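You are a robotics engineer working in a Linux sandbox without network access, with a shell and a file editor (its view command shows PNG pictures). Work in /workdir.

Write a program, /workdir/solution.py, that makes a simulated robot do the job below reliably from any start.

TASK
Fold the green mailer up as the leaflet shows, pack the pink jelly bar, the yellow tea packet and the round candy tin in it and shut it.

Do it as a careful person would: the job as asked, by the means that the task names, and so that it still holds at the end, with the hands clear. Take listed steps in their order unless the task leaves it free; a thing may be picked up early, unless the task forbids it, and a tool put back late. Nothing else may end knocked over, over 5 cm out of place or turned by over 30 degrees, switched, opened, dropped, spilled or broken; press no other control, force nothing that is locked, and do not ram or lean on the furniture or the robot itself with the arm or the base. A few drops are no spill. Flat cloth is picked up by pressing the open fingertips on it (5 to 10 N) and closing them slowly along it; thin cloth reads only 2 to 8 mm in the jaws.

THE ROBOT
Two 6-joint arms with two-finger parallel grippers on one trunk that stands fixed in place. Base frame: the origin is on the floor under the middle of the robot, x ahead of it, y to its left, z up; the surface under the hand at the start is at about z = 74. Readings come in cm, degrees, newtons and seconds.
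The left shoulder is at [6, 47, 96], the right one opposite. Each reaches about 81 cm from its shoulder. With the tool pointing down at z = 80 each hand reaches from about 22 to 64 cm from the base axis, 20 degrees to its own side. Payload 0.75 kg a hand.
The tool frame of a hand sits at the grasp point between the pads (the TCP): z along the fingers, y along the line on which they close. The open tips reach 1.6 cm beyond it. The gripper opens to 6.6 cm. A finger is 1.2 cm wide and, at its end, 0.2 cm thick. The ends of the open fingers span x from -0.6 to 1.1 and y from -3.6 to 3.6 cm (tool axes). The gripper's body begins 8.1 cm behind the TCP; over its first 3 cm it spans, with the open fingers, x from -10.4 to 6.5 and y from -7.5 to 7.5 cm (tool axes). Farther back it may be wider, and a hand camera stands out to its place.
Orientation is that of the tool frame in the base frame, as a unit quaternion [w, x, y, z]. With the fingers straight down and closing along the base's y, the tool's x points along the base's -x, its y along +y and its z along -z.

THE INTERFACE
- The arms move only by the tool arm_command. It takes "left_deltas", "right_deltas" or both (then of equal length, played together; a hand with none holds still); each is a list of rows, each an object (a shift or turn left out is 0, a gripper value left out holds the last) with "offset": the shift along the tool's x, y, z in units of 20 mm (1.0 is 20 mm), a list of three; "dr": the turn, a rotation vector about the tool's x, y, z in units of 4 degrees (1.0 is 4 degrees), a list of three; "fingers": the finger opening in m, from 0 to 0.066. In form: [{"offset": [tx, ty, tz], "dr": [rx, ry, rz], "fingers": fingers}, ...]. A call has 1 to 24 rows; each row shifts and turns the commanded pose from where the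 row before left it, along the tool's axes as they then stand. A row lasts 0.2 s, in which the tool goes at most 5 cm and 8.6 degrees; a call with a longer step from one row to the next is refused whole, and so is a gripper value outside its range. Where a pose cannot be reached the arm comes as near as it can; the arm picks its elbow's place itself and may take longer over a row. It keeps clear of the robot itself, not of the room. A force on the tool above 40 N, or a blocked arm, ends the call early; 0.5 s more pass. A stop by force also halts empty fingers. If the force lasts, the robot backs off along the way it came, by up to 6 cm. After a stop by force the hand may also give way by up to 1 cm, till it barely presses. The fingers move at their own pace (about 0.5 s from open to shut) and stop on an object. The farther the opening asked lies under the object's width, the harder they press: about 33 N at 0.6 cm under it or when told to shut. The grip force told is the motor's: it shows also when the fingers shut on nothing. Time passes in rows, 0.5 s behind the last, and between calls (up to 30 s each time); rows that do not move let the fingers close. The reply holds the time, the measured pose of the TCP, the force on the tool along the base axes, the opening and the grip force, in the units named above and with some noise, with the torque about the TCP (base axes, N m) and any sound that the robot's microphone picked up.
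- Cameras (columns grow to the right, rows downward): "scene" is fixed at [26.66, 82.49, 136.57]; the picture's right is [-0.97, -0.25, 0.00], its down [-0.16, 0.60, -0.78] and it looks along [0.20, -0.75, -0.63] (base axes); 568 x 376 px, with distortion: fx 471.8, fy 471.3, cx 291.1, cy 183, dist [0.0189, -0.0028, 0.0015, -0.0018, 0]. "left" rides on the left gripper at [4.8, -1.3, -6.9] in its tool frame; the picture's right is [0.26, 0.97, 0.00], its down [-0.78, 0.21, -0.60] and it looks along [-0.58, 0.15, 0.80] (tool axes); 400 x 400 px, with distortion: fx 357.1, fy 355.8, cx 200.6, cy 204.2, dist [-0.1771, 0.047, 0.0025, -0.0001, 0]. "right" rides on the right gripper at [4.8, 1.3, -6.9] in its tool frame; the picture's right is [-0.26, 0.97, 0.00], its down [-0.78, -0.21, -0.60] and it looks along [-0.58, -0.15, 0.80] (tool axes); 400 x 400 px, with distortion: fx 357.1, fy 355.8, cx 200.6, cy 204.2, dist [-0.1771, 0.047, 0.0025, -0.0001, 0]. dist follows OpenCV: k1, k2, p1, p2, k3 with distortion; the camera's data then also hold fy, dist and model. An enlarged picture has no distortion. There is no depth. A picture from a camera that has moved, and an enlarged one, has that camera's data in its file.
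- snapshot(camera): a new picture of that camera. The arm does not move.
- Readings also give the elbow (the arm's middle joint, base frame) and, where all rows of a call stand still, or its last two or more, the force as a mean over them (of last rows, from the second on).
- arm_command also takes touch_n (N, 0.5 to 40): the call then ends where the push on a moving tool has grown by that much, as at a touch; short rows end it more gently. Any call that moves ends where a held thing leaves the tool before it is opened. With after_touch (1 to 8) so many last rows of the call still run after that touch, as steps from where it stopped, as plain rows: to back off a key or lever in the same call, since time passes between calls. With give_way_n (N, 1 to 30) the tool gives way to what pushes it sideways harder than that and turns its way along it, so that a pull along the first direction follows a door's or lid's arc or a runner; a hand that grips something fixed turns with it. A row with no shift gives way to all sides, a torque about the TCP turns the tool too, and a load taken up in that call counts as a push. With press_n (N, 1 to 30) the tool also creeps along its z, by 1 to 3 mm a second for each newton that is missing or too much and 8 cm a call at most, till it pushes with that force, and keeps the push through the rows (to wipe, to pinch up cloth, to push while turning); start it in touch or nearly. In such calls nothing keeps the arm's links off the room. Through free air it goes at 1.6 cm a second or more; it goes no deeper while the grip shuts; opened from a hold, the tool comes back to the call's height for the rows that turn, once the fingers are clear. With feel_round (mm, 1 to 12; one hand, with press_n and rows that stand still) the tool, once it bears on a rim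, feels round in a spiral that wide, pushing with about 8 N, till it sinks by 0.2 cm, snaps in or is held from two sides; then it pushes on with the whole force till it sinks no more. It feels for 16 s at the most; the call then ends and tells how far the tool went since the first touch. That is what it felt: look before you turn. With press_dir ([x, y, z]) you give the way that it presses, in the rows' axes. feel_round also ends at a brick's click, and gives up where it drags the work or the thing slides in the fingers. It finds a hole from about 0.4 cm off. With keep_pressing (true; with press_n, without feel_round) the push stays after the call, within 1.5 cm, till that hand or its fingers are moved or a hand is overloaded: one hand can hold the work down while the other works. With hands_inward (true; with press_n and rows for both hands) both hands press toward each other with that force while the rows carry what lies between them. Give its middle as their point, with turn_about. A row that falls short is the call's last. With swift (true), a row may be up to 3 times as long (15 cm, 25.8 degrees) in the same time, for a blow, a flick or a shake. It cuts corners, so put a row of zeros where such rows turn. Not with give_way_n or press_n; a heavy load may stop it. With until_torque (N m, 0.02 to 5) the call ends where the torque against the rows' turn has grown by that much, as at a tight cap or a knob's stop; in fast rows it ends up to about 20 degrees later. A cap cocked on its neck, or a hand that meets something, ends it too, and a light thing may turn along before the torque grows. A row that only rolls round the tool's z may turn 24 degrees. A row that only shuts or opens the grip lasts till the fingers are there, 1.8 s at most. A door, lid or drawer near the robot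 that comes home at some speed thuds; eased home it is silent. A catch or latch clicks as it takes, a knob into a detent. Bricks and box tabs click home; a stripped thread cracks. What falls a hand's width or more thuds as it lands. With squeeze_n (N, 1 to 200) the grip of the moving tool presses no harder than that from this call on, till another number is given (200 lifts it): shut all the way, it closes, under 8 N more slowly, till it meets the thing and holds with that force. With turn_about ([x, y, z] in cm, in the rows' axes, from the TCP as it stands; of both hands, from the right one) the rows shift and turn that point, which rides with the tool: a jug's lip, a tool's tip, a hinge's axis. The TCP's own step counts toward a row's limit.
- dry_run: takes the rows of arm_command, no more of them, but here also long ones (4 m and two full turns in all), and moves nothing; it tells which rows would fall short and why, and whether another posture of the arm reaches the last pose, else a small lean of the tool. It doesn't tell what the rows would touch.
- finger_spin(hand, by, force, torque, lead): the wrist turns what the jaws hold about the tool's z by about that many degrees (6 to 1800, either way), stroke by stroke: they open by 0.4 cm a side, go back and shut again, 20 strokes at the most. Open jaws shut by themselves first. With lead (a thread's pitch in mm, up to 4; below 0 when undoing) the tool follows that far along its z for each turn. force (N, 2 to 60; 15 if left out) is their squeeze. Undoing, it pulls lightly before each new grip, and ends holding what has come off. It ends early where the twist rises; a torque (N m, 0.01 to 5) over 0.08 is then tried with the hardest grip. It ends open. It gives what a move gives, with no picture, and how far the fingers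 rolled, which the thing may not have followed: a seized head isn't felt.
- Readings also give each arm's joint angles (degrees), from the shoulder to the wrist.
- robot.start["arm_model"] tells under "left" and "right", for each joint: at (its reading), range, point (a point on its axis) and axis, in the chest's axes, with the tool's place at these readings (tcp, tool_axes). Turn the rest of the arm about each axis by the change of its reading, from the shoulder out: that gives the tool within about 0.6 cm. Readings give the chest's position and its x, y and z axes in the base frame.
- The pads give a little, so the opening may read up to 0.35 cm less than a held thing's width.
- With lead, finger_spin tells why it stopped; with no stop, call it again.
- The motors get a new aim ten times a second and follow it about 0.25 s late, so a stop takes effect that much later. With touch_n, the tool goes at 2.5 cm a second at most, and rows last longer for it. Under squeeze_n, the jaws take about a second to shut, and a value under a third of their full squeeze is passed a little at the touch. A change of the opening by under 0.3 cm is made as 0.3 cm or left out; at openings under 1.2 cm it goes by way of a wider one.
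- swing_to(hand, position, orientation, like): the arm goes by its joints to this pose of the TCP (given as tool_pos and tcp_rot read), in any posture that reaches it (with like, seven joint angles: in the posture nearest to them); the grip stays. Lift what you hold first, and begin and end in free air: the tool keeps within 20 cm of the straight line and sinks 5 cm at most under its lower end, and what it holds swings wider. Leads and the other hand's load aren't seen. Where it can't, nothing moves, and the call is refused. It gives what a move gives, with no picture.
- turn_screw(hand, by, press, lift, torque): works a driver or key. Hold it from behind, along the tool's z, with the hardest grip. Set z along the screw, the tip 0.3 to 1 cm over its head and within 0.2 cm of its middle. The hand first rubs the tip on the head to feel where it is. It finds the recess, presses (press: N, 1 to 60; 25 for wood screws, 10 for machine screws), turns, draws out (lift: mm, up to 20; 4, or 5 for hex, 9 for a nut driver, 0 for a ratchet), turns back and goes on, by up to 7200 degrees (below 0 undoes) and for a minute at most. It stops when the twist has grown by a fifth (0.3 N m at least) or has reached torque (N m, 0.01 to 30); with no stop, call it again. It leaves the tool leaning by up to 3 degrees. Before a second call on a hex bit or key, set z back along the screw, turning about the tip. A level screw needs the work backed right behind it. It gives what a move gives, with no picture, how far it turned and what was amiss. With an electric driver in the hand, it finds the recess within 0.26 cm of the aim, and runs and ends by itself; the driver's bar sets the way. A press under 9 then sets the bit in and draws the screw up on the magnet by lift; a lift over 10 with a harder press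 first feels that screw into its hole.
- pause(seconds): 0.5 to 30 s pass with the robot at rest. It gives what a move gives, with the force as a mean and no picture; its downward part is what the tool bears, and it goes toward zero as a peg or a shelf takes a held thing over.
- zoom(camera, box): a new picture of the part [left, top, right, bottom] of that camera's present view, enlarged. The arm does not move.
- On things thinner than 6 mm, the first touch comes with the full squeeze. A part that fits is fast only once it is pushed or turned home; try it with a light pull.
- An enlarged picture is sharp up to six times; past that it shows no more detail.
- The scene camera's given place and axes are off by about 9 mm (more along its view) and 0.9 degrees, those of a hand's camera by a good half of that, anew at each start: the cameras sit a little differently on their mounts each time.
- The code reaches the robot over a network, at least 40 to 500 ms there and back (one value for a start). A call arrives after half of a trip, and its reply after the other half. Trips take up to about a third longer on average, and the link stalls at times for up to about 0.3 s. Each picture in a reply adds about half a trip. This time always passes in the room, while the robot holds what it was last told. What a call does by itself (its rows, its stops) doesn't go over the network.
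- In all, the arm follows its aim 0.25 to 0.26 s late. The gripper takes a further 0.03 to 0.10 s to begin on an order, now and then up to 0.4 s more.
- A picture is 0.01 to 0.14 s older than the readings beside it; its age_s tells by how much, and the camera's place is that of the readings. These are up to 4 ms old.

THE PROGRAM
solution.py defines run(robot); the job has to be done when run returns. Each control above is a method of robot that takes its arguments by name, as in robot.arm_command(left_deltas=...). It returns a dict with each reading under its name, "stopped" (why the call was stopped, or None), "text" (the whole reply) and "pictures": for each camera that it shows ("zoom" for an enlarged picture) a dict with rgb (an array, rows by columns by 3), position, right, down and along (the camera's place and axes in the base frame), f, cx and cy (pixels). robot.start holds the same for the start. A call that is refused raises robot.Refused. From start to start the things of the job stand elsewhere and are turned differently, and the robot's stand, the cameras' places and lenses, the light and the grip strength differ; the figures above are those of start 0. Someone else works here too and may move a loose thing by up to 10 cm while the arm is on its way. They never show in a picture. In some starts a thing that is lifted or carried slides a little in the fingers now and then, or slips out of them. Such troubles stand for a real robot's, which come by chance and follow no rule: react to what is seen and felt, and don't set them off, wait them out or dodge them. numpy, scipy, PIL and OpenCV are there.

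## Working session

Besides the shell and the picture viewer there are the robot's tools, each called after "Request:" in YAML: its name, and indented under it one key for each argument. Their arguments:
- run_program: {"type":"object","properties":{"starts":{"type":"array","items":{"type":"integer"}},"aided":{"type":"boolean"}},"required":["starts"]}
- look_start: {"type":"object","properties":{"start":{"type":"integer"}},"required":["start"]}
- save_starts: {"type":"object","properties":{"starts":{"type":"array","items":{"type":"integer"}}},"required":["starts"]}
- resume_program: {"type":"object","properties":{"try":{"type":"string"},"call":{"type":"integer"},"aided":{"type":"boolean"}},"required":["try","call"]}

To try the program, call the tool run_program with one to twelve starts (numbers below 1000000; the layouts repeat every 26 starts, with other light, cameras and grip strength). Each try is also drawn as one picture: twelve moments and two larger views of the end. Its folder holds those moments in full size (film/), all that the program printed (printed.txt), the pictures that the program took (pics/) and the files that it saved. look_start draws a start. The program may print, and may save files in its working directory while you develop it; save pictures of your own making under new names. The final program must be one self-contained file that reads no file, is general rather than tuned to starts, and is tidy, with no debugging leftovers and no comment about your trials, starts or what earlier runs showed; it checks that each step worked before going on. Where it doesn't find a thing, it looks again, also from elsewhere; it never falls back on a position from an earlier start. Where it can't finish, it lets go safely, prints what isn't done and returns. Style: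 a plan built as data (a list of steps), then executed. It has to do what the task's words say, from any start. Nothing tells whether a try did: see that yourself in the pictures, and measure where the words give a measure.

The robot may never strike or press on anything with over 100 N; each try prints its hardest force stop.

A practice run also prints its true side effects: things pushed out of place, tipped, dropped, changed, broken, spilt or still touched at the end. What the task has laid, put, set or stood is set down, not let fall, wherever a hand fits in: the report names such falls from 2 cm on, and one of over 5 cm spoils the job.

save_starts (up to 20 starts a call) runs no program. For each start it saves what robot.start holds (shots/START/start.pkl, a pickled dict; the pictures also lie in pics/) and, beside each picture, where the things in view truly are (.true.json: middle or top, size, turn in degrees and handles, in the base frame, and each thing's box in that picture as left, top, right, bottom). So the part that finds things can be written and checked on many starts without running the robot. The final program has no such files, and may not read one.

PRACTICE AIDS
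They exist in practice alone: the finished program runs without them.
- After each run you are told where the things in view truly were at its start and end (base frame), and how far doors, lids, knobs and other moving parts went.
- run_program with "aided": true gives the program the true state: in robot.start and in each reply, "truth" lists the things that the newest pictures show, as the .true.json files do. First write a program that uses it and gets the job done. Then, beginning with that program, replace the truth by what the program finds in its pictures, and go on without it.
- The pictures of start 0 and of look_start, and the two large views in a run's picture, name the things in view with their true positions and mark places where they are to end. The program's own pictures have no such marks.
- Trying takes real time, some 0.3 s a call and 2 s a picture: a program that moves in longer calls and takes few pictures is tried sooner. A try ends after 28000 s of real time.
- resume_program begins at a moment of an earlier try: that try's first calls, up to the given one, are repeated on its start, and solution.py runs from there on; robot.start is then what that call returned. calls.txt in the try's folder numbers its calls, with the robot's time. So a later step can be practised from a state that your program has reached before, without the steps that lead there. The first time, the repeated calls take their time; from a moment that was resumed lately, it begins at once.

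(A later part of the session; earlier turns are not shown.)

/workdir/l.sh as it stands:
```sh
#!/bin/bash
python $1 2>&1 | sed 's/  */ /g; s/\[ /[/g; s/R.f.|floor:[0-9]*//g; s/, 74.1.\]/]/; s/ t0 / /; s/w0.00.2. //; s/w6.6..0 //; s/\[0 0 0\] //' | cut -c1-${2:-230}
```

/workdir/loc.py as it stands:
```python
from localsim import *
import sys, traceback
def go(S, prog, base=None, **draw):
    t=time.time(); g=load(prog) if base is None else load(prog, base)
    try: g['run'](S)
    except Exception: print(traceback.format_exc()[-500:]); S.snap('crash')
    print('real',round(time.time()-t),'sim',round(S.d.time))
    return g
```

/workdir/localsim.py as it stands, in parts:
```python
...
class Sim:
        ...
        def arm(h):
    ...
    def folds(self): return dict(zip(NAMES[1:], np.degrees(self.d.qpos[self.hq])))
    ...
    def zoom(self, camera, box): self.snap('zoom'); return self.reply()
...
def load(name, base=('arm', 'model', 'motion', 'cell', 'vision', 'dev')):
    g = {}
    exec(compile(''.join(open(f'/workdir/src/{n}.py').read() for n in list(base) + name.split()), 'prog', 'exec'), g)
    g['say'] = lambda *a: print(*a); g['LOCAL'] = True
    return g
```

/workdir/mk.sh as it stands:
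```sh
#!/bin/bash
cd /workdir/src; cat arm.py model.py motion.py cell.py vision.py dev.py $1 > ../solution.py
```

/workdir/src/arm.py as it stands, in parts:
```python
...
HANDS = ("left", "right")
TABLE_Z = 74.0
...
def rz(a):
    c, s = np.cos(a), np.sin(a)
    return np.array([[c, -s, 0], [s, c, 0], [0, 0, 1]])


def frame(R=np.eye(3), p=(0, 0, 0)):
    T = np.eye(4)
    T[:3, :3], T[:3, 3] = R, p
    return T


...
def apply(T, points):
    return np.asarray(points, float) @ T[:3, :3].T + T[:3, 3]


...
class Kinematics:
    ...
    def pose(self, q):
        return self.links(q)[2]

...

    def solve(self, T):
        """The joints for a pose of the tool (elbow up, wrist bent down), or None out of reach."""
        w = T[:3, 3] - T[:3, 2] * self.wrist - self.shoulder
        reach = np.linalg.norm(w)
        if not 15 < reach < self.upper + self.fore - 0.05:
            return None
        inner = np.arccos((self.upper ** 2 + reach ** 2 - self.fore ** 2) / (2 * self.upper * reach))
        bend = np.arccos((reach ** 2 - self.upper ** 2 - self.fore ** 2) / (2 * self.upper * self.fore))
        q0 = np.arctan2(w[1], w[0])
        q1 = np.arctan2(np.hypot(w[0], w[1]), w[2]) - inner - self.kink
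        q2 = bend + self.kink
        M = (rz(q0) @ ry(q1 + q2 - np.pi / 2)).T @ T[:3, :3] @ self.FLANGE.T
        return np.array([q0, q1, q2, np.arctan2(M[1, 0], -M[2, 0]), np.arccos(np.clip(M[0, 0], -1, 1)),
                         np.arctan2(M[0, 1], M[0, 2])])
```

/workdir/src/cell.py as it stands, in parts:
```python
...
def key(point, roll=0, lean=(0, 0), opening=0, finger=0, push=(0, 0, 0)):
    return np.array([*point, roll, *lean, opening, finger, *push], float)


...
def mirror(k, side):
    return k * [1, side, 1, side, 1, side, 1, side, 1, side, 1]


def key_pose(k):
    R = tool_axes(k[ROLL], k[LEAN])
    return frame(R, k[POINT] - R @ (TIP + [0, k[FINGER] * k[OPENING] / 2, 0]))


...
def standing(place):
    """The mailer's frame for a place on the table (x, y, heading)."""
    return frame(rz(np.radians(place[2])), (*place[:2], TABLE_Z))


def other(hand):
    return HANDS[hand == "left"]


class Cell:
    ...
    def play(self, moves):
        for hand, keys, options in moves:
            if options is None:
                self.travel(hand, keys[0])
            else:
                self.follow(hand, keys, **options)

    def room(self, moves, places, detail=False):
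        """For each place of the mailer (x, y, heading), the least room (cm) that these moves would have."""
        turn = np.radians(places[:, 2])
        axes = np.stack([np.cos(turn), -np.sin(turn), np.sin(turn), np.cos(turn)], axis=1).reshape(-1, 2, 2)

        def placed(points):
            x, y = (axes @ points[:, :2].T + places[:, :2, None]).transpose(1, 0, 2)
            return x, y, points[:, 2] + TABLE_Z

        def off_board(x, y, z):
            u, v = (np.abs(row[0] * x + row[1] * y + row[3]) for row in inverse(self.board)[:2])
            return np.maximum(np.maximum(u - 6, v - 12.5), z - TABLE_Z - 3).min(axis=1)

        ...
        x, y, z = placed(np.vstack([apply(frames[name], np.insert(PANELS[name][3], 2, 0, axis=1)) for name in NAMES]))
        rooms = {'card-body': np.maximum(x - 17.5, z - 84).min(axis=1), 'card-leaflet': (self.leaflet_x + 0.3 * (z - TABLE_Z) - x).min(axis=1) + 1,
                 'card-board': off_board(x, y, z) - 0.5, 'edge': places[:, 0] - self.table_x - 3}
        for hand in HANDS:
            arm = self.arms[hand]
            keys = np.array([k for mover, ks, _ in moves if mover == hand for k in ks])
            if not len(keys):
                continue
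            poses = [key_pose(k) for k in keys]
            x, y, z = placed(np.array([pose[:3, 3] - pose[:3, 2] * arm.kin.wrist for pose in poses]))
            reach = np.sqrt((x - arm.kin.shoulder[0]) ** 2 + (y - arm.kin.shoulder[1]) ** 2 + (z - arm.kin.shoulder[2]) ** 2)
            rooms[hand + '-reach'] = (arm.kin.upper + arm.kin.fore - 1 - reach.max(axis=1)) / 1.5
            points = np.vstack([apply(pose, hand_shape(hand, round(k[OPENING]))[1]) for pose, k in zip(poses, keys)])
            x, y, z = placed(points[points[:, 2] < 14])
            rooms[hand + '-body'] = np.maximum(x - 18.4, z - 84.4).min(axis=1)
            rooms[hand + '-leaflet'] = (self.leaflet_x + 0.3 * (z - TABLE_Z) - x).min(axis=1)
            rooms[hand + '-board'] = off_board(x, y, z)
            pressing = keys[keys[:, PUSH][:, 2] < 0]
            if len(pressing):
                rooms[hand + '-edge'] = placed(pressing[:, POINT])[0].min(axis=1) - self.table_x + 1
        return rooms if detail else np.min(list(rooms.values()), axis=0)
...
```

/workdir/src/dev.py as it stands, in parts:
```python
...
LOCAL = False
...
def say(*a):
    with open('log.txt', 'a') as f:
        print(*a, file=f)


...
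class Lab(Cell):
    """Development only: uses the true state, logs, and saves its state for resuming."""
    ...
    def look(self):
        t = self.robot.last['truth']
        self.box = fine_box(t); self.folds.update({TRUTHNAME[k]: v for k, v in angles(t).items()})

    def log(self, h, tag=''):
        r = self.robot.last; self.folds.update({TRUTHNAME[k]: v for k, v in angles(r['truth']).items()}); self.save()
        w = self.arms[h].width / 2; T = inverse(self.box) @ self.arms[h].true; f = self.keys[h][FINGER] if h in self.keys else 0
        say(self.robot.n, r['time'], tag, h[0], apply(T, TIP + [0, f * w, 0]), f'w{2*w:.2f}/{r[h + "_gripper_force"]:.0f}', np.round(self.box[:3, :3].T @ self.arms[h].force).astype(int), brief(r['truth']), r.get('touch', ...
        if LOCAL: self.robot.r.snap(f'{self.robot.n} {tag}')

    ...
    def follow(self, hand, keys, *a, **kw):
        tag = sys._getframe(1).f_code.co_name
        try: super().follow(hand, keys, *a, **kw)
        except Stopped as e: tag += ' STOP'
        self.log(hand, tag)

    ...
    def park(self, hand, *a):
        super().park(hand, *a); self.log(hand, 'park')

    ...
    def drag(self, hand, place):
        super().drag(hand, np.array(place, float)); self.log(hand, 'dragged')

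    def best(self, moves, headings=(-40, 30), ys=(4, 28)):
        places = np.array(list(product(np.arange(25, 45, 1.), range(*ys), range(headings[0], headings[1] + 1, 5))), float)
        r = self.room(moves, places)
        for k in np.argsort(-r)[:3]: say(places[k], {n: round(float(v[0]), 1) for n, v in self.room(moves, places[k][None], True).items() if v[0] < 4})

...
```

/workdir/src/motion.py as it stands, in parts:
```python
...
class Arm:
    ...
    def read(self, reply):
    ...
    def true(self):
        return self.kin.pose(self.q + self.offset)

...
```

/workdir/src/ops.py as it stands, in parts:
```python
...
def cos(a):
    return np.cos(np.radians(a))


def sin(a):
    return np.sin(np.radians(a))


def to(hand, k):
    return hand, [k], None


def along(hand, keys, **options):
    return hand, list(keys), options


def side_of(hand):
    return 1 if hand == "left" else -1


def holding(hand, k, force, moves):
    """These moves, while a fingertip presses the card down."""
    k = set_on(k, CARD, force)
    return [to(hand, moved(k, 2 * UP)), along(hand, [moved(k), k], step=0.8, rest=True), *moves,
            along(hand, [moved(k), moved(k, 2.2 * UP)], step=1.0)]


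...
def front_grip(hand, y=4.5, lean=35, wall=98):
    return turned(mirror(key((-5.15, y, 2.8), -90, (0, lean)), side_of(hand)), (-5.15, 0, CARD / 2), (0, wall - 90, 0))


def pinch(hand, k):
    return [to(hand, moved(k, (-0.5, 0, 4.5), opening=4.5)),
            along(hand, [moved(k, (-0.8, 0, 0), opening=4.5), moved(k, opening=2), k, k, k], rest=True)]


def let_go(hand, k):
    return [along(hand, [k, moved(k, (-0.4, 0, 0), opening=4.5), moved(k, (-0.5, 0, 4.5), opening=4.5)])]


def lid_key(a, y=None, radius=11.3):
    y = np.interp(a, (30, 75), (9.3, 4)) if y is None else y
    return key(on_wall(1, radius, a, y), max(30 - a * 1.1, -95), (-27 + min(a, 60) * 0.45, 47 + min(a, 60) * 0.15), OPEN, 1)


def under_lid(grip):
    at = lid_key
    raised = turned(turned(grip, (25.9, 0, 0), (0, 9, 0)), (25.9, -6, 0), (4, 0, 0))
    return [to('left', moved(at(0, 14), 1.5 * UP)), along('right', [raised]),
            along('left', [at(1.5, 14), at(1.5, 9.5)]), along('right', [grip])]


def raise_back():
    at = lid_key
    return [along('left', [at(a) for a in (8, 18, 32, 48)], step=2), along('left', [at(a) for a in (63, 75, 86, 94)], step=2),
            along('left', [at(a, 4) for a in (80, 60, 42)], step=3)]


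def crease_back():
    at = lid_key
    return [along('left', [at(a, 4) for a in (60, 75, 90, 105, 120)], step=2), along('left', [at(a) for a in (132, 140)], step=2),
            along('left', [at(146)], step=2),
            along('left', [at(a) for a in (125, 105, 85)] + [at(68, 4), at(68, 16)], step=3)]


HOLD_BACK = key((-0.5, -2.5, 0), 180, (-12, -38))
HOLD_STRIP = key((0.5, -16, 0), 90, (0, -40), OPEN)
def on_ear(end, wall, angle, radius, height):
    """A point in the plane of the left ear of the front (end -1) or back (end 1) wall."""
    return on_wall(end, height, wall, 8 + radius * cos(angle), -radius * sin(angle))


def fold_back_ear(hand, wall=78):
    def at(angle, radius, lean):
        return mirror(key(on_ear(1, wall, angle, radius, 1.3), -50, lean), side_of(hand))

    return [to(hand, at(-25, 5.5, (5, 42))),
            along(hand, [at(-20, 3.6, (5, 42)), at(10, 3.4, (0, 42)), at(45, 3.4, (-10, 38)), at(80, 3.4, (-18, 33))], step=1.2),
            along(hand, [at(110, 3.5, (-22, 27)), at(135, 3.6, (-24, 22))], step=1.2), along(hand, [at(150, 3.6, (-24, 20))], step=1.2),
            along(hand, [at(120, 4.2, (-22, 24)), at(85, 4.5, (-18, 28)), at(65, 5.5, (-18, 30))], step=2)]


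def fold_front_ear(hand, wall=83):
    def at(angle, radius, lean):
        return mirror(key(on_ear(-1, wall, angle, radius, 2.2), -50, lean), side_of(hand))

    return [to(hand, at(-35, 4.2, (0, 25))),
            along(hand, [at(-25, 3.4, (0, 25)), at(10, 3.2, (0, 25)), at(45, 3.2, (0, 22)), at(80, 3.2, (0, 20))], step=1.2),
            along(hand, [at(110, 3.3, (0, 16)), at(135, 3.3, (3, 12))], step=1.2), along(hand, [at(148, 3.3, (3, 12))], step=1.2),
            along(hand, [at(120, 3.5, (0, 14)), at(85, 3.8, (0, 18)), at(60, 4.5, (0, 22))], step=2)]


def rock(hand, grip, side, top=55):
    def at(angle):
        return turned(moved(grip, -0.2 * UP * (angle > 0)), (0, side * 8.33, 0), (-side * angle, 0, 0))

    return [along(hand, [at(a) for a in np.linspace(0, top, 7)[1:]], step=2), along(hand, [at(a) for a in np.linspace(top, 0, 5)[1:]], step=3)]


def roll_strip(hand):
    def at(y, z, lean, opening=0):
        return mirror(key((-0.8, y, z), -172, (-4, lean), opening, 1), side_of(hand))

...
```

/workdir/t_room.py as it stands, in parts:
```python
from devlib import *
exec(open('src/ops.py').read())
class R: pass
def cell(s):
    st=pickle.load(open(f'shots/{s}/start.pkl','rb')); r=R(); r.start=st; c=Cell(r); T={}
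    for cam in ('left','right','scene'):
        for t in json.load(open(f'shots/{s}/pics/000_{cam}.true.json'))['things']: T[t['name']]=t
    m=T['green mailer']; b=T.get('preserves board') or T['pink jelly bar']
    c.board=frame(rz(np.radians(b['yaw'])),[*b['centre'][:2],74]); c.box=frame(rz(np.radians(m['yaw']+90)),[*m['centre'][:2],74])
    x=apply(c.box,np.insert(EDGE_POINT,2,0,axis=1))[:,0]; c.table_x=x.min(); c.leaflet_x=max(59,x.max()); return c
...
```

```bash
cd /workdir && python - <<'E'
s=open('src/arm.py').read()
i=s.index('    def solve(self, T):')
s=s[:i]+'''    def solve_all(self, poses):
        """For tool poses (elbow up, wrist bent down): the joints, and how far (cm) each is within reach."""
        w = poses[..., :3, 3] - poses[..., :3, 2] * self.wrist - self.shoulder
        spare = self.upper + self.fore - np.linalg.norm(w, axis=-1)
        reach = np.clip(self.upper + self.fore - spare, 15, self.upper + self.fore - 1e-6)
        inner = np.arccos((self.upper ** 2 + reach ** 2 - self.fore ** 2) / (2 * self.upper * reach))
        q0 = np.arctan2(w[..., 1], w[..., 0])
        q1 = np.arctan2(np.hypot(w[..., 0], w[..., 1]), w[..., 2]) - inner - self.kink
        q2 = np.arccos((reach ** 2 - self.upper ** 2 - self.fore ** 2) / (2 * self.upper * self.fore)) + self.kink
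        c0, s0, c, s = np.cos(q0), np.sin(q0), np.sin(q1 + q2), -np.cos(q1 + q2)
        fore = np.stack([c0 * c, s0 * c, -s, -s0, c0, 0 * c, c0 * s, s0 * s, c], axis=-1).reshape(*q0.shape, 3, 3)
        M = fore @ poses[..., :3, :3] @ self.FLANGE.T
        return np.stack([q0, q1, q2, np.arctan2(M[..., 1, 0], -M[..., 2, 0]), np.arccos(np.clip(M[..., 0, 0], -1, 1)),
                         np.arctan2(M[..., 0, 1], M[..., 0, 2])], axis=-1), spare

    def solve(self, pose):
        """The joints for one pose, or None out of reach."""
        q, spare = self.solve_all(pose)
        return q if spare > 0.05 else None
'''
open('src/arm.py','w').write(s)
s=open('src/cell.py').read()
a=s.index("            poses = [key_pose(k) for k in keys]\n            x, y, z = placed(np.array([pose[:3, 3] - pose")
b=s.index("            points = np.vstack([apply(pose, hand_shape")
s=s[:a]+'''            poses = np.array([key_pose(k) for k in keys])
            q, spare = arm.kin.solve_all(boxes[:, None] @ poses)
            q = np.degrees(q - arm.offset)
            rooms[hand + '-reach'] = (spare.min(axis=1) - 1) / 1.5
            rooms[hand + '-roll'] = (170 - np.abs(q[..., [3, 5]]).max(axis=(1, 2))) / 5
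            rooms[hand + '-pitch'] = np.minimum(q[..., 4] - 8, 120 - q[..., 4]).min(axis=1) / 3
'''+s[b:]
s=s.replace('''        turn = np.radians(places[:, 2])
        axes = np.stack([np.cos(turn), -np.sin(turn), np.sin(turn), np.cos(turn)], axis=1).reshape(-1, 2, 2)
''','''        boxes = np.array([standing(place) for place in places])
''').replace("(axes @ points[:, :2].T","(boxes[:, :2, :2] @ points[:, :2].T")
open('src/cell.py','w').write(s)
s=open('src/dev.py').read()
s=s.replace("range(*ys), range","range(*ys, 2), range").replace("for k in np.argsort(-r)[:3]: say","for k in np.argsort(-r)[:1]: say")
open('src/dev.py','w').write(s)
s=open('src/ops.py').read()
s=s.replace("-172, (-4, lean)","-178 + lean, (-4, lean)")
open('src/ops.py','w').write(s)
E
cat > t_l2.py <<'E'
from loc import *
S=Sim(6,pose=(38,19,5),folds={'front':(79,146),'back':(75,140)}); g=load('ops'); globals().update(g)
c=Lab(S,6); c.board=frame(rz(np.radians(-90)),(42,-7,74))
for worst in (0,1):
  c.board=frame(rz(np.radians(-90)),(42,-24+19*worst,74))
  for hand in HANDS:
    o=other(hand); c.folds={'front':80,'back':75}
    if hand=='right': c.folds.update({'left front ear':90,'left back ear':90})
    G=front_grip(o,5.5,46,83)
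    print(hand,'ears',end=' '); c.best(pinch(o,G)+fold_back_ear(hand)+fold_front_ear(hand),(-45,45),(0,30))
    c.folds.update({k+' ear':90 for k in ('left front','left back','right front','right back')}); c.folds.update({'left outer':26,'right outer':26})
    print(hand,'strip',end=' '); c.best(pinch(o,G)+roll_strip(hand),(-45,45),(0,30))
  G=front_grip('left',0,0,88)
  c.folds.update({'left outer':0,'right outer':0})
  for s in (1,-1): print('rock',s,end=' '); c.best(pinch('left',G)+rock('left',G,s),(-45,45),(0,30))
E
./l.sh t_l2.py
```

```text
left ears [38. 24. -10.] {'left-pitch': 2.4, 'left-leaflet': 3.6, 'right-reach': 2.4, 'right-pitch': 2.9, 'right-body': 2.7}
left strip [44. 12. 30.] {'left-roll': 1.5, 'left-pitch': 1.5, 'left-body': 2.4, 'right-reach': 2.2}
right ears [41. 8. 5.] {'left-roll': 1.9, 'right-reach': 2.1, 'right-pitch': 2.7, 'right-leaflet': 2.2, 'right-board': 2.3}
right strip [39. 6. -15.] {'card-board': 3.9, 'right-reach': 1.2, 'right-roll': 0.8, 'right-pitch': 1.9, 'right-body': 3.9, 'right-board': 1.1}
rock 1 [42. 10. -20.] {}
rock -1 [43. 28. -15.] {}
left ears [38. 24. -10.] {'card-board': 1.8, 'left-pitch': 2.4, 'left-leaflet': 3.6, 'right-reach': 2.4, 'right-pitch': 2.9, 'right-body': 2.7}
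left strip [43. 18. 25.] {'card-board': 1.6, 'left-roll': 0.4, 'left-body': 3.6, 'right-reach': 0.9, 'right-board': 0.7}
right ears [32. 20. 0.] {'card-board': -1.8, 'left-roll': -1.6, 'left-body': -0.9, 'right-reach': -1.7, 'right-pitch': 3.2, 'right-body': -0.2, 'right-board': -0.1}
right strip [32. 10. -10.] {'card-board': -0.9, 'left-roll': 0.4, 'left-body': 0.9, 'right-reach': 1.0, 'right-roll': 0.3, 'right-pitch': 1.1, 'right-body': -0.0, 'right-board': -0.4}
rock 1 [44. 28. -15.] {}
rock -1 [43. 28. -20.] {}
```

```bash
cd /workdir && cat > t_b.py <<'E'
import json, numpy as np
def things(s):
    T={}
    for c in ('left','right','scene'):
        for t in json.load(open(f'/workdir/shots/{s}/pics/000_{c}.true.json'))['things']: T[t['name']]=t
    return T
if __name__=='__main__':
  for s in range(26):
    T=things(s); b=T.get('preserves board') or T['pink jelly bar']; a=np.radians(b['yaw']); R=np.array([[np.cos(a),-np.sin(a)],[np.sin(a),np.cos(a)]])
    c=np.array([[x,y] for x in(-6,6) for y in (-12.5,12.5)])@R.T+b['centre'][:2]
    c=c[np.argsort(-c[:,1])[:2]]; c=c[np.argsort(c[:,0])]
    print(s,b['centre'][:2],b['yaw'],c.round().astype(int).tolist(),'mailer',[round(v) for v in T['green mailer']['centre'][:2]],round(T['green mailer']['yaw']+90))
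E
python t_b.py
```

```text
0 [44.7, -14.3] -87.0 [[32, -9], [57, -8]] mailer [45, 21] 12
1 [41.0, -24.5] -90.0 [[28, -18], [54, -18]] mailer [33, 6] -9
2 [39.7, -14.1] -79.0 [[26, -11], [51, -6]] mailer [36, 23] 5
3 [50.3, -9.2] 112.0 [[36, -8], [60, 1]] mailer [37, 22] 11
4 [43.1, -19.2] -87.0 [[30, -14], [55, -13]] mailer [39, 15] 12
5 [33.8, -18.4] -167.0 [[25, -8], [37, -5]] mailer [34, 18] 31
6 [38.3, -24.0] -78.0 [[25, -21], [49, -16]] mailer [32, 3] -8
7 [44.1, -21.8] 93.0 [[31, -16], [56, -15]] mailer [39, 10] 33
8 [43.8, -27.6] -73.0 [[30, -26], [54, -18]] mailer [39, 10] 17
9 [39.7, -17.4] 88.0 [[27, -11], [52, -12]] mailer [32, 19] 6
10 [36.5, -17.4] -93.0 [[24, -11], [49, -12]] mailer [31, 19] -10
11 [42.0, -28.3] -12.0 [[39, -15], [50, -17]] mailer [37, 9] 6
12 [37.5, -12.6] -115.0 [[29, -2], [51, -12]] mailer [32, 24] -4
13 [36.9, -11.6] -63.0 [[45, -1], [51, -11]] mailer [34, 24] -39
14 [44.5, -26.6] 71.0 [[35, -17], [58, -25]] mailer [37, 11] 9
15 [36.0, -24.5] -90.0 [[24, -18], [48, -18]] mailer [30, 5] -10
16 [36.2, -24.4] -82.0 [[23, -20], [48, -17]] mailer [27, 8] 30
17 [39.4, -9.2] -85.0 [[26, -4], [51, -2]] mailer [32, 21] 27
18 [40.5, -18.9] -83.0 [[27, -14], [52, -11]] mailer [36, 14] -10
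19 [35.3, -31.9] -109.0 [[25, -22], [49, -30]] mailer [35, 4] 23
20 [37.7, -22.1] -75.0 [[24, -20], [48, -13]] mailer [28, 10] 1
21 [41.0, -23.2] -107.0 [[31, -14], [55, -21]] mailer [39, 12] 23
22 [36.0, -19.5] -90.0 [[24, -14], [48, -14]] mailer [29, 9] -32
23 [36.1, -12.8] -66.0 [[22, -12], [45, -2]] mailer [33, 18] -17
24 [46.0, -9.5] -90.0 [[34, -4], [58, -3]] mailer [43, 17] 10
25 [51.5, -11.6] -74.0 [[38, -9], [62, -2]] mailer [42, 20] -5
```

```bash
cd /workdir && python - <<'E'
s=open('src/ops.py').read()
s=s.replace("at(45, 3.4, (-10, 38)), at(80, 3.4, (-18, 33))","at(45, 3.4, (-8, 40)), at(80, 3.4, (-15, 37))").replace("at(110, 3.5, (-22, 27)), at(135, 3.6, (-24, 22))","at(110, 3.5, (-20, 35)), at(135, 3.6, (-22, 34))").replace("at(150, 3.6, (-24, 20))","at(150, 3.6, (-22, 34))").replace("at(120, 4.2, (-22, 24)), at(85, 4.5, (-18, 28)), at(65, 5.5, (-18, 30))","at(120, 4.2, (-20, 35)), at(85, 4.5, (-15, 37)), at(65, 5.5, (-15, 37))")
a=s.index("def fold_front_ear"); b=s.index("def rock")
s=s[:a]+'''def fold_front_ear(hand, wall=83):
    def at(angle, radius):
        return mirror(key(on_ear(-1, wall, angle, radius, 1.8), -70, (4, 36)), side_of(hand))

    return [to(hand, at(-35, 5)),
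            along(hand, [at(-28, 3.4), at(10, 3.2), at(45, 3.2), at(80, 3.2)], step=1.2),
            along(hand, [at(110, 3.3), at(135, 3.3)], step=1.2), along(hand, [at(148, 3.3)], step=1.2),
            along(hand, [at(120, 3.5), at(85, 3.8), at(60, 4.5)], step=2)]


'''+s[b:]
open('src/ops.py','w').write(s)
s=open('src/cell.py').read()
s=s.replace("return np.maximum(np.maximum(u - 6, v - 12.5), z - TABLE_Z - 3).min(axis=1)","return np.minimum(np.maximum(np.maximum(u - 6, v - 12.5), z - TABLE_Z - 1),\n                              np.maximum(np.maximum(u - 4, v - 11), z - TABLE_Z - 2.8)).min(axis=1)")
open('src/cell.py','w').write(s)
E
cat > t_l2.py <<'E'
from loc import *
from t_b import things
S=Sim(6,pose=(38,19,5),folds={'front':(79,146),'back':(75,140)}); g=load('ops'); globals().update(g)
c=Lab(S,6)
for lay in (6,12,13,17,24):
  b=things(lay)['preserves board']; c.board=frame(rz(np.radians(b['yaw'])),(*b['centre'][:2],74))
  for hand in HANDS[::-1][:2 if lay in(6,17) else 1]:
    o=other(hand); c.folds={'front':80,'back':75}
    if hand=='right': c.folds.update({'left front ear':90,'left back ear':90})
    G=front_grip(o,5.5,46,83)
    print(lay,hand,'ears',end=' '); c.best(pinch(o,G)+fold_back_ear(hand)+fold_front_ear(hand),(-45,45),(0,30))
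    c.folds.update({k+' ear':90 for k in ('left front','left back','right front','right back')}); c.folds.update({'left outer':26,'right outer':26})
    print(lay,hand,'strip',end=' '); c.best(pinch(o,G)+roll_strip(hand),(-45,45),(0,30))
E
./l.sh t_l2.py | sed "s/'//g; s/right-/r-/g; s/left-/l-/g"
```

```text
6 right ears [44. 14. -5.] {l-roll: 3.6, r-reach: 2.2, r-pitch: 2.2, r-leaflet: 2.8}
6 right strip [39. 6. -15.] {card-board: 3.7, r-reach: 1.2, r-roll: 0.8, r-pitch: 1.9, r-body: 3.9, r-board: 1.3}
6 left ears [40. 18. 5.] {}
6 left strip [44. 12. 30.] {l-roll: 1.5, l-pitch: 1.5, l-body: 2.4, r-reach: 2.2}
12 right ears [41. 18. -15.] {card-board: 2.0, l-roll: 2.9, r-reach: 1.8, r-pitch: 1.9, r-body: 3.3, r-board: 2.6}
12 right strip [40. 4. 35.] {card-board: 0.3, l-roll: 3.4, l-pitch: 2.5, l-body: 1.2, r-reach: 1.2, r-roll: 0.8, r-leaflet: 0.3, r-board: 0.6}
13 right ears [39. 20. -10.] {card-board: 1.8, l-roll: 1.6, r-reach: 1.2, r-pitch: 2.3, r-body: 2.6, r-board: 1.1}
13 right strip [32. 12. -10.] {card-board: 1.9, l-roll: 0.0, l-body: 0.9, r-reach: -0.2, r-roll: 1.5, r-pitch: 0.6, r-body: -0.0, r-board: 1.0}
17 right ears [40. 20. -5.] {card-board: 1.8, l-roll: 1.3, r-reach: 0.8, r-pitch: 2.9, r-board: 0.7}
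17 right strip [32. 10. -10.] {card-board: 0.3, l-roll: 0.4, l-body: 0.9, r-reach: 1.0, r-roll: 0.3, r-pitch: 1.1, r-body: -0.0, r-board: -0.2}
17 left ears [38. 22. 0.] {r-reach: 3.6, r-pitch: 3.8}
17 left strip [41. 14. 25.] {card-board: 1.5, l-roll: 1.0, l-pitch: 3.2, l-body: 1.6, r-reach: 3.7, r-board: 1.0}
24 right ears [39. 20. -5.] {card-board: 2.4, l-roll: 1.0, r-reach: 1.1, r-pitch: 2.5, r-body: 4.0, r-board: 1.2}
24 right strip [33. 10. -10.] {card-board: 0.2, l-roll: 0.8, l-body: 1.9, r-reach: 0.7, r-roll: 1.0, r-pitch: 1.3, r-body: 1.0, r-board: 3.5}
```

```bash
cd /workdir && cat > src/x_12.py <<'E'
def run(robot):
    c = Lab(robot, 6, ('028_start6', 43))
    c.look(); c.park('left')
    G = front_grip('right')
    c.play(pinch('right', G)); c.drag('right', (32.2, 17, 15)); c.look()
    c.play(under_lid(G) + let_go('right', G) + holding('right', HOLD_BACK, 15, raise_back())); c.look()
    c.play(pinch('right', G)); c.drag('right', (35, 18, -10)); c.play(let_go('right', G)); c.look()
    c.play([to('left', lid_key(35, 4))] + holding('right', HOLD_STRIP, 16, crease_back())); c.look()
    G = front_grip('right', 5.5, 46, 83)
    c.park('left')
    c.play(pinch('right', G)); c.drag('right', (40, 18, 5)); c.look()
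    c.play(fold_back_ear('left') + fold_front_ear('left') + let_go('right', G)); c.park('right'); c.look(); c.zoom()
    H = front_grip('left', 0, 0, 88)
    c.play(pinch('left', H)); c.drag('left', (42, 13, 0)); c.play(rock('left', H, 1)); c.drag('left', (43, 13, 28))
    c.play(let_go('left', H)); c.park('left'); c.look(); c.zoom()
    c.play(pinch('right', G)); c.look()
    c.play(roll_strip('left')); c.park('left'); c.play(let_go('right', G)); c.zoom()
E
cat > t_l1.py <<'E'
from loc import *
S=Sim(6,pose=(34,19.9,17),folds={'front':(79,146)}); go(S,'ops x_12')
E
./l.sh t_l1.py 250 | sed 's/[LR].f.|front:\?[0-9]*//g' | grep -v ' to \| park '
```

```text
5 17.6 play r [-4.86 -4.45 2.79] w0.30/2 [34.01, 19.86] -73.2 fw=97   
6 20.0 dragged r [-4.63 -4.3 2.78] w0.30/2 [32.41, 17.17] -75.2 fw=96   
8 26.8 play r [-3.93 -5.07 7.56] w0.30/2 [32.89, 16.87, 78.11] -74.5 t13 bw=4 f=2 fw=92 l=4   
9 28.6 play l [16.45 9.5 0.45] [32.88, 16.86, 78.1] -74.5 t13 bw=4 f=2 fw=92 l=4   
10 30.3 play r [-4.71 -4.55 2.78] w0.30/2 [32.61, 17.04, 74.37] -75.9 t2 bw=3 fw=99 llw=4 L.f0|lwing   
11 32.7 play r [-5.26 -4.49 7.31] w4.50/0 [34.07, 17.08, 74.22] -79.3 fw=79 llw=2 L.f0|lwing   flap|leaflet 
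13 40.1 play r [-0.59 -2.58 0.46] [0 -1 16] [34.07, 17.08] -79.4 bw=1 fw=77 llw=3 L.f0|lwing  R.f0|rfront ear  
14 42.7 play l [12.72 7.18 8.54] [34.07, 17.08] -79.4 fw=77 L.f0|lwing  R.f0|rfront ear  flap|leaflet:5 
15 45.4 play l [4.36 4. 11.42] [34.07, 17.08] -79.4 fw=77  R.f0|rfront ear  
16 48.0 play l [13.54 4. 7.71] [34.07, 17.08] -79.4 fw=77  R.f0|rfront ear  
17 50.0 play r [-0.5 -2.5 2.75] [34.06, 17.08] -79.4 fw=79  R.f0|rfront ear  
19 59.6 play r [-4.9 -4.45 2.79] w0.30/2 [34.0, 17.05] -79.7 fw=97   flap|leaflet 
20 62.5 dragged r [-5.65 -4.42 2.81] w0.30/2 [1 0 0] [34.09, 18.36] -97.9 fw=96   flap|leaflet:2 
21 64.9 play r [-5.34 -4.47 7.31] w4.50/0 [34.08, 18.35] -98.1 fw=79   flap|leaflet:2 
24 72.7 play r [0.5 -16.03 0.64] w6.59/0 [-2 -3 23] [33.99, 18.33] -98.0 fw=79 riw=1 R.f0|rinner:13 R.f1|rinner:24 flap|leaflet:3 
25 76.6 play l [-0.5 4. 9.93] [33.85, 18.33] -97.7 fw=79 riw=1 rwt=-1 R.f0|rinner:11 R.f1|rinner:19 
26 78.0 play l [-3.51 4. 7.41] [33.8, 18.33] -97.6 fw=79 riw=1 rwt=-1 R.f0|rinner:11 R.f1|rinner:19 
27 79.0 play l [-4.22 4. 6.47] [33.76, 18.34] -97.5 fw=79 riw=1 rwt=-1 R.f0|rinner:11 R.f1|rinner:19 
28 82.8 play l [9.39 16. 10.63] [33.62, 18.34] -97.2 fw=79 riw=1 rwt=-1 R.f0|rinner:12 R.f1|rinner:20 
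29 84.8 play r [0.51 -15.99 2.89] [33.61, 18.35] -97.2 fw=79 R.f0|rinner:11 R.f1|rinner:19 
Traceback (most recent call last):
 File "/workdir/loc.py", line 5, in go
 try: g['run'](S)
 ~~~~~~~~^^^
 File "prog", line 1101, in run
 File "prog", line 598, in play
 File "prog", line 941, in follow
 File "prog", line 589, in follow
 File "prog", line 405, in play
Trouble: the right hand would meet the robot

real 18 sim 92
```

```bash
cd /workdir && sed -i 's/at(1.5, 9.5)/at(1.5, 9)/; s/(9.3, 4))/(9, 4))/' src/ops.py && ./mk.sh "ops.py x_12.py"
```

```text
(no output)
```

Request:
resume_program:
  try: "028_start6"
  call: 43
  aided: true

```text
start 6: the program crashed; ended at 262 s after 64 calls; force stops 0; side effects: gift front is still touched; picture: runs/030_start6/film.png
truly, at the start (base frame, cm): green mailer middle [32.1, 3.1, 74.1], turned -98.0 degrees; pink jelly bar middle [38.9, -23.8, 75.8], turned -78.0 degrees; green mailer inside top [32.5, 3.0, 74.3], turned -98.0 degrees; yellow tea packet middle [46.3, -22.3, 75.8], turned -78.0 degrees; round candy tin middle [30.6, -25.5, 75.8], turned -78.0 degrees; preserves board middle [38.3, -24.0, 74.4], turned -78.0 degrees; green mailer back wall middle [40.1, 2.0, 74.1], turned to -0.0 degrees (shut 90.0, open 0.0); green mailer left back ear middle [41.3, 12.1, 74.1], turned to 0.0 degrees (shut 90.0, open 0.0); green mailer front wall middle [24.2, 4.2, 74.1], turned to -0.0 degrees (shut 90.0, open 0.0); green mailer left outer wall middle [33.6, 14.2, 74.1], turned to -0.0 degrees (shut 90.0, open 0.0); green mailer right inner wall middle [29.7, -14.4, 74.1], turned to -0.0 degrees (shut 90.0, open 0.0); green mailer right back ear middle [38.5, -8.1, 74.1], turned to 0.0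 degrees (shut 90.0, open 0.0); green mailer right outer wall middle [30.6, -8.1, 74.1], turned to -0.0 degrees (shut 90.0, open 0.0); green mailer lid middle [47.9, 0.9, 74.1], turned to -0.0 degrees (shut 90.0, open 0.0); green mailer left wall top middle [34.1, 17.4, 74.1], turned to -0.0 degrees (shut 90.0, open 0.0); green mailer left front ear middle [25.7, 14.3, 74.1], turned to -0.0 degrees (shut 90.0, open 0.0)
truly, at the end (base frame, cm): green mailer middle [42.8, 13.1, 74.3], turned -65.0 degrees; pink jelly bar middle [38.9, -23.8, 75.8], turned -78.0 degrees; green mailer inside top [43.1, 13.3, 74.4], turned -65.0 degrees; yellow tea packet middle [46.3, -22.3, 75.8], turned -78.0 degrees; round candy tin middle [30.6, -25.5, 75.8], turned -78.0 degrees; green mailer right front ear middle [41.9, 1.4, 77.0], turned to -8.2 degrees (shut 90.0, open 0.0); green mailer front wall middle [37.8, 10.8, 77.2], turned to 81.2 degrees (shut 90.0, open 0.0); green mailer right outer wall middle [47.6, 3.0, 74.3], turned to 0.4 degrees (shut 90.0, open 0.0); green mailer left front ear middle [36.0, 19.5, 77.4], turned to 73.5 degrees (shut 90.0, open 0.0); green mailer left wall top middle [36.5, 26.2, 74.3], turned to 1.0 degrees (shut 90.0, open 0.0); green mailer left outer wall middle [37.9, 23.3, 74.3], turned to 0.1 degrees (shut 90.0, open 0.0); green mailer left inner wall middle [35.2, 29.1, 74.4], turned to 1.1 degrees (shut 90.0, open 0.0); green mailer right wall top middle [49.0, 0.1, 74.3], turned to -0.2 degrees (shut 90.0, open 0.0); green mailer right inner wall middle [50.3, -2.8, 74.3], turned to 0.1 degrees (shut 90.0, open 0.0); green mailer left back ear middle [45.5, 25.8, 74.3], turned to 1.2 degrees (shut 90.0, open 0.0); green mailer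 right back ear middle [54.3, 7.3, 74.2], turned to 1.2 degrees (shut 90.0, open 0.0)
truly, parts that move: green mailer back wall turns from 90 (shut) to 0 (open) degrees: -0 at the start, -0 to 8.8 on the way, 2.1 at the end; green mailer left back ear turns from 90 (shut) to 0 (open) degrees: 0 at the start, 0 to 10.8 on the way, 1.2 at the end; green mailer front wall turns from 90 (shut) to 0 (open) degrees: -0 at the start, -0 to 101.5 on the way, 81.2 at the end; green mailer left outer wall turns from 90 (shut) to 0 (open) degrees: -0 at the start, -0 to 10.5 on the way, 0.1 at the end; green mailer right inner wall turns from 90 (shut) to 0 (open) degrees: -0 at the start, -0 to 0.5 on the way, 0.1 at the end; green mailer right back ear turns from 90 (shut) to 0 (open) degrees: 0 at the start, 0 to 1.3 on the way, 1.2 at the end; green mailer right outer wall turns from 90 (shut) to 0 (open) degrees: -0 at the start, -0 to 1.5 on the way, 0.4 at the end; green mailer lid turns from 90 (shut) to 0 (open) degrees: -0 at the start, -3.4 to 3.5 on the way, -1.6 at the end
Traceback (most recent call last):
  File "solution.py", line 1107, in run
    c.play(roll_strip('left')); c.park('left'); c.play(let_go('right', G)); c.zoom()
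                                ~~~~~~^^^^^^^^
  File "solution.py", line 949, in park
    super().park(hand, *a); self.log(hand, 'park')
    ~~~~~~~~~~~~^^^^^^^^^^
  File "solution.py", line 581, in park
    self.reach(hand, self.HOME[hand], opening)
    ~~~~~~~~~~^^^^^^^^^^^^^^^^^^^^^^^^^^^^^^^^
  File "solution.py", line 573, in reach
    path, openings = self.route(hand, pose, opening)
                     ~~~~~~~~~~^^^^^^^^^^^^^^^^^^^^^
  File "solution.py", line 570, in route
    raise Trouble(f"the {hand} hand finds no free way")
<run_path>.Trouble: the left hand finds no free way
```

```bash
cd /workdir && cat > lg.sh <<'E'
#!/bin/bash
cat /workdir/runs/$1*/log.txt | sed 's/  */ /g; s/\[ /[/g; s/ play / /; s/ t0 / /; s/w0.00.2. //; s/w6.[56]..0 //; s/, 74.[12]\]/]/; s/\.0 / /; s/ *$//' | cut -c1-${2:-200}
E
./lg.sh 030 220 | grep -v ' to \| park '
```

```text
46 96.1 r [-4.76 -4.4 3.19] w0.19/33 [-21 -18 5] [35.7, 20.0, 74.5] -73 t2 fw=95 lfe=-10 rfe=-10
47 98.4 dragged r [-4.41 -4.23 2.74] w0.19/33 [18 15 0] [32.7, 17.5] -75 fw=97 lfe=-10 rfe=-10
49 105.2 r [-4.03 -5.13 7.43] w0.19/33 [-19 -15 4] [33.2, 17.2, 78.3] -75 t12 bw=2 fw=95 lfe=-10 l=2 rfe=-10
50 106.9 l [16.56 8.97 0.45] [-9 6 6] [33.2, 17.2, 78.3] -75 t12 bw=2 fw=95 lfe=-10 l=2 rfe=-10
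51 108.4 r [-4.55 -4.44 2.7 ] w0.19/33 [1 0 6] [33.1, 17.6, 74.5] -76 t4 bw=2 fw=102 lfe=-10 llw=3 l=2 rfe=-10
52 110.7 r [-5.37 -4.61 6.55] w4.45/0 [2 2 -8] [33.2, 17.6, 74.6] -76 t3 bw=2 fw=78 lfe=-10 llw=3 l=1 rfe=-10 row=2
54 118.2 r [-0.89 -2.62 0.53] [15 17 12] [33.3, 17.3] -77 bw=6 fw=78 lfe=-10 llw=8 l=2 rfe=-10
55 120.7 l [12.65 7.08 8.26] [9 -4 -9] [33.2, 17.2] -77 bw=2 fw=78 lfe=-10 llw=36 l=-2 rfe=-10
56 123.2 l [4.34 4.05 11.17] [10 -4 -9] [33.2, 17.2] -77 bw=2 fw=78 lfe=-10 l=-2 rfe=-10
57 125.7 l [13.51 4. 7.9 ] [-8 6 5] [33.2, 17.2] -77 bw=2 fw=78 lfe=-10 llw=36 l=-2 rfe=-10
58 127.6 r [-0.52 -2.64 2.14] [15 14 -10] [33.3, 17.3, 74.3] -77 t1 bw=2 fw=78 lfe=-10 llw=36 l=-2 rfe=-10
60 140.8 r [-4.72 -4.47 2.74] w0.27/5 [5 4 1] [33.7, 17.2, 74.4] -77 t2 bw=3 fw=94 lfe=-10 llw=36 l=-1 rfe=-10
61 143.5 dragged r [-4.7 -4.51 2.68] w0.25/5 [-4 -15 2] [35.4, 17.8, 74.3] -100 t2 bw=4 fw=95 lfe=-10 llw=36 l=-1 rfe=-10
62 145.8 r [-5.32 -4.61 6.27] w4.54/0 [0 0 -7] [35.4, 17.8, 74.3] -100 t2 bw=4 fw=79 lfe=-10 llw=36 rfe=-10
65 153.8 r [0.64 -16.08 0.78] [1 3 13] [35.4, 17.7] -100 bw=4 fw=78 llw=36 rfe=-10
66 157.5 l [-0.37 3.96 9.88] [9 -2 -7] [35.4, 17.7] -100 bw=4 fw=78 lfe=-10 rfe=-10
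67 158.8 l [-3.3 4.02 7.61] [4 2 6] [35.4, 17.7] -100 bw=4 fw=78 lfe=-10 rfe=-10
68 159.7 l [-4.05 4.04 6.69] [4 1 6] [35.4, 17.7] -100 bw=4 fw=78 lfe=-10 rfe=-10
69 163.4 l [9.44 15.8 10.44] [-13 -2 3] [35.4, 17.7] -100 fw=78 lfe=-10 llw=36 rfe=-10
70 165.3 r [0.58 -16.09 2.22] [5 12 -12] [35.3, 17.7, 74.5] -100 t3 fw=78 lfe=-10 llw=36 rfe=-10
73 176.2 r [-5.54 -5.58 2.65] w0.19/33 [-1 -5 4] [35.5, 17.7, 74.5] -100 t3 bw=4 fw=79 lfe=-10 rfe=-7
74 178.9 dragged r [-5.99 -5.29 2.64] w0.19/33 [-8 -8 4] [39.6, 18.1, 74.4] -85 t3 bw=4 fw=80 lfe=-10 rfe=-7
76 185.5 l [2.15 8.72 1.72] [10 -2 -10] [39.6, 18.1, 74.5] -85 t3 bw=4 fw=80 lfe=-10 llw=36 rfe=-7
77 187 l [3.05 5.57 1.99] [-9 5 7] [39.6, 18.2, 74.5] -85.0 t3 bw=4 fw=80 lfe=-10 llw=36 rfe=-7
78 187.9 l [3.8 4.93 1.85] [-9 4 5] [39.6, 18.2, 74.5] -85 t3 bw=4 fw=80 lfe=-10 llw=36 rfe=-7
79 189.7 l [0.5 10.08 2.1 ] [9 -4 -11] [39.6, 18.2, 74.5] -85 t3 bw=4 fw=80 lfe=-10 llw=36 rfe=-7
81 194.9 l [-2.04 8.71 2.32] [-9 5 6] [39.6, 18.1, 74.5] -85 t2 bw=2 fw=82 lbe=1 lfe=89 llw=36 low=2 rfe=-7
82 196.5 l [-2.76 5.7 2.35] [8 -2 -4] [39.6, 18.1, 74.5] -85 t2 bw=2 fw=82 lbe=1 lfe=134 llw=36 low=2 rfe=-7
83 197.4 l [-3.41 5.2 2.13] [10 -2 -6] [39.6, 18.1, 74.5] -85 t2 bw=2 fw=82 lbe=1 lfe=146 llw=36 low=2 rfe=-7
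84 198.9 l [-1.49 10. 2.34] [8 -4 -8] [39.6, 18.1, 74.5] -85 t2 bw=2 fw=82 lbe=1 lfe=75 llw=36 low=2 rfe=-7
85 201.2 r [-6.05 -5.51 6.66] w4.45/0 [11 15 -10] [39.6, 18.2, 74.3] -85 t1 bw=3 fw=79 lbe=1 lfe=74 llw=36 rfe=-7
89 213.9 l [-5.43 -0.03 2.8 ] w0.19/33 [-5 6 2] [39.5, 18.1] -86 t1 bw=3 fw=87 lbe=1 lfe=74 l=-2 rfe=-7
90 216.4 dragged l [-7.33 -0.31 2.61] w0.42/33 [-31 18 11] [39.6, 13.9] -77 bw=3 fw=93 lbe=1 lfe=74 l=-3 rfe=-7
91 219.5 l [-7.02 4.95 7.74] w0.38/33 [-11 -3 7] [39.9, 18.0, 77.9] -85 t20 bw=9 fw=87 lbe=11 lfe=74 liw=2 low=10 lwt=2 l=1 rfe=-7
92 221.8 l [-6.94 -0.37 2.56] w0.42/32 [-27 17 11] [39.9, 14.1] -78 bw=4 fw=93 lbe=1 lfe=74 liw=1 lwt=1 l=4 rbe=1 rfe=-10
93 224.7 dragged l [-5.48 0.12 2.59] w0.19/33 [-2 8 1] [42.7, 13.1] -65 bw=1 fw=88 lbe=1 lfe=74 liw=1 lwt=1 l=-2 rbe=1 rfe=-10
94 227 l [-5.71 0.22 6.78] w4.49/0 [0 1 -8] [42.7, 13.1, 74.3] -65.0 t1 bw=2 fw=79 lbe=1 lfe=74 liw=1 lwt=1 l=-2 rbe=1 rfe=-10
98 241.6 r [-5.52 -5.48 2.64] w0.19/33 [5 2 0] [42.8, 13.2, 74.3] -65 t2 bw=3 fw=81 lbe=1 lfe=74 lwt=1 l=-2 rbe=1 rfe=-8 rlw=1
101 253.7 STOP l [-0.81 14.37 7.07] [1 2 -8] [42.8, 13.1, 74.3] -65 t1 bw=2 fw=81 lbe=1 lfe=74 liw=1 llw=36 lwt=1 rbe=1 rfe=-8
102 254.9 STOP l [-0.87 14.07 7.13] [1 0 -5] [42.8, 13.1, 74.3] -64 t1 bw=2 fw=81 lbe=1 lfe=74 liw=1 llw=36 lwt=1 rbe=1 rfe=-8
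103 256.3 STOP l [-0.36 13.36 7.64] w1.60/0 [-1 5 -4] [42.8, 13.1, 74.3] -65 t1 bw=2 fw=81 lbe=1 lfe=74 liw=1 llw=36 lwt=1 rbe=1 rfe=-8
104 257.7 STOP l [0.67 12.22 8.6 ] w4.89/0 [-1 4 -1] [42.8, 13.1, 74.3] -65 t1 bw=2 fw=81 lbe=1 lfe=74 liw=1 llw=36 lwt=1 rbe=1 rfe=-8
105 259.1 STOP l [0.23 12.41 8.29] w3.59/0 [-3 6 -1] [42.8, 13.1, 74.3] -65 t1 bw=2 fw=81 lbe=1 lfe=74 liw=1 llw=36 lwt=1 rbe=1 rfe=-8
106 260.6 STOP l [-0.54 13.21 7.56] w0.61/0 [-5 7 3] [42.8, 13.1, 74.3] -65 t1 bw=2 fw=81 lbe=1 lfe=74 liw=1 llw=36 lwt=1 rbe=1 rfe=-8
107 262.1 STOP l [-0.19 12.64 7.88] w2.10/0 [-5 8 4] [42.8, 13.1, 74.3] -65 t1 bw=2 fw=81 lbe=1 lfe=74 liw=1 llw=36 lwt=1 rbe=1 rfe=-8
```

```bash
cd /workdir
python - <<'E'
s=open('/workdir/src/ops.py').read()
s=s.replace("""    y = np.interp(a, (30, 75), (9, 4)) if y is None else y
""","").replace("def lid_key(a, y=None,","def lid_key(a, y=4.8,")
s=s.replace("(-27 + min(a, 60) * 0.45, 47 + min(a, 60) * 0.15)","(-24 + min(a, 60) * 0.4, 51 + min(a, 20) * 0.4)")
s=s.replace("at(1.5, 9)]","at(1.5, 9), at(2)]")
open('/workdir/src/ops.py','w').write(s)
s=open('/workdir/src/x_12.py').read()
s=s.replace("""('028_start6', 43))
    c.look(); c.park('left')
    G = front_grip('right')
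    c.play(pinch('right', G)); c.drag('right', (32.2, 17, 15)); c.look()
""","""('030_start6', 47))
    G = front_grip('right')
    if LOCAL: c.park('left'); c.play(pinch('right', G)); c.drag('right', (32.2, 17, 15))
    c.look()
""")
s=s.replace("raise_back())); c.look()\n","raise_back())); c.look()\n    if c.folds['back'] < 30: return\n")
s=s.replace("crease_back())); c.look()\n","crease_back())); c.look()\n    if c.folds['back'] < 60: return\n")
s=s.replace("c.park('right'); c.look(); c.zoom()\n","c.park('right'); c.look(); c.zoom()\n    if min(c.folds['left back ear'], c.folds['left front ear']) < 60: return\n")
s=s.replace("c.park('left'); c.look(); c.zoom()\n","c.park('left'); c.look(); c.zoom()\n    if c.folds['left outer'] < 15: return\n")
open('/workdir/src/x_12.py','w').write(s)
s=open('/workdir/src/dev.py').read()
s=s.replace("""        except Stopped as e: tag += ' STOP'
        self.log(hand, tag)""","""        except Stopped as e: self.log(hand, 'STOP ' + str(e)); say(self.robot.last['text'][-400:]); raise
        self.log(hand, tag)""")
open('/workdir/src/dev.py','w').write(s)
E
./l.sh t_l1.py 250 | sed 's/[LR].f.|front:\?[0-9]*//g' | grep -v ' to \| park '
```

```text
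5 17.6 play r [-4.86 -4.45 2.79] w0.30/2 [34.01, 19.86] -73.2 fw=97   
6 20.0 dragged r [-4.63 -4.3 2.78] w0.30/2 [32.41, 17.17] -75.2 fw=96   
8 26.6 play r [-3.93 -5.07 7.56] w0.30/2 [32.89, 16.87, 78.11] -74.5 t13 bw=4 f=2 fw=92 l=4   
9 29.0 play l [16.43 4.9 0.45] [0 1 0] [33.11, 16.77, 78.51] -75.4 t9 bw=3 fw=97 llw=4 L.f0|lwing:1   
10 30.7 play r [-4.49 -4.63 2.8 ] w0.30/2 [32.82, 16.96, 75.07] -76.4 t10 bw=3 fw=107 llw=3 L.f0|lwing:1   
11 33.1 play r [-5.26 -4.49 7.31] w4.50/0 [33.86, 16.78, 75.24] -77.2 t6 fw=79 llw=1 row=2 L.f0|lback ear L.f0|lwing:1   
13 40.5 play r [-0.44 -2.55 0.46] [1 0 15] [33.99, 16.74] -77.7 bw=19 fw=77 llw=9 l=1 L.f0|lback ear:1 L.f0|lwing:3 L.f0|table:2   R.f0|rfront ear  
14 43.1 play l [13. 5.09 8.36] w6.62/1 [1 1 -1] [34.4, 16.53] -80.5 bw=57 fw=79 llw=28 l=7 L.f0|lwing:4 L.f0|table:2  R.f0|rfront ear  
15 45.8 play l [5.01 5. 11.44] w6.63/2 [3 1 0] [34.35, 16.54] -80.3 bw=100 fw=79 llw=14 l=10 rlw=-6 L.f0|lwing:2 L.f0|lid:3 R.cam|rwing:3   
16 48.4 play l [13.62 4.07 7.68] [34.35, 16.55] -80.2 bw=61 fw=79 llw=21 l=2 L.f0|lwing:2 L.f0|lid:3 R.cam|rwing:2   
17 50.4 play r [-0.5 -2.5 2.75] [32.49, 14.85] -73.5 bw=49 fw=79 llw=16 L.f0|lwing   
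19 59.8 play r [-4.81 -4.49 2.79] w0.30/2 [1 0 0] [32.47, 14.66] -73.1 bw=49 fw=98 llw=15 L.f0|lwing   
20 62.9 dragged r [-5.13 -4.52 2.76] w0.30/2 [1 0 0] [34.53, 17.91] -99.0 bw=72 fw=99 llw=28 l=2 L.f0|lwing:2 L.f1|lid   
21 65.3 play r [-5.27 -4.48 7.31] w4.50/0 [33.29, 15.12, 74.38] -85.8 t1 bw=51 fw=79 llw=16 row=2 L.f0|lwing:3 L.f1|lid   
Traceback (most recent call last):
 File "/workdir/loc.py", line 5, in go
 try: g['run'](S)
 ~~~~~~~~^^^
 File "prog", line 1098, in run
 File "prog", line 596, in play
 File "prog", line 946, in travel
 File "prog", line 577, in travel
 File "prog", line 573, in reach
 File "prog", line 570, in route
Trouble: the left hand finds no free way

real 13 sim 65
```

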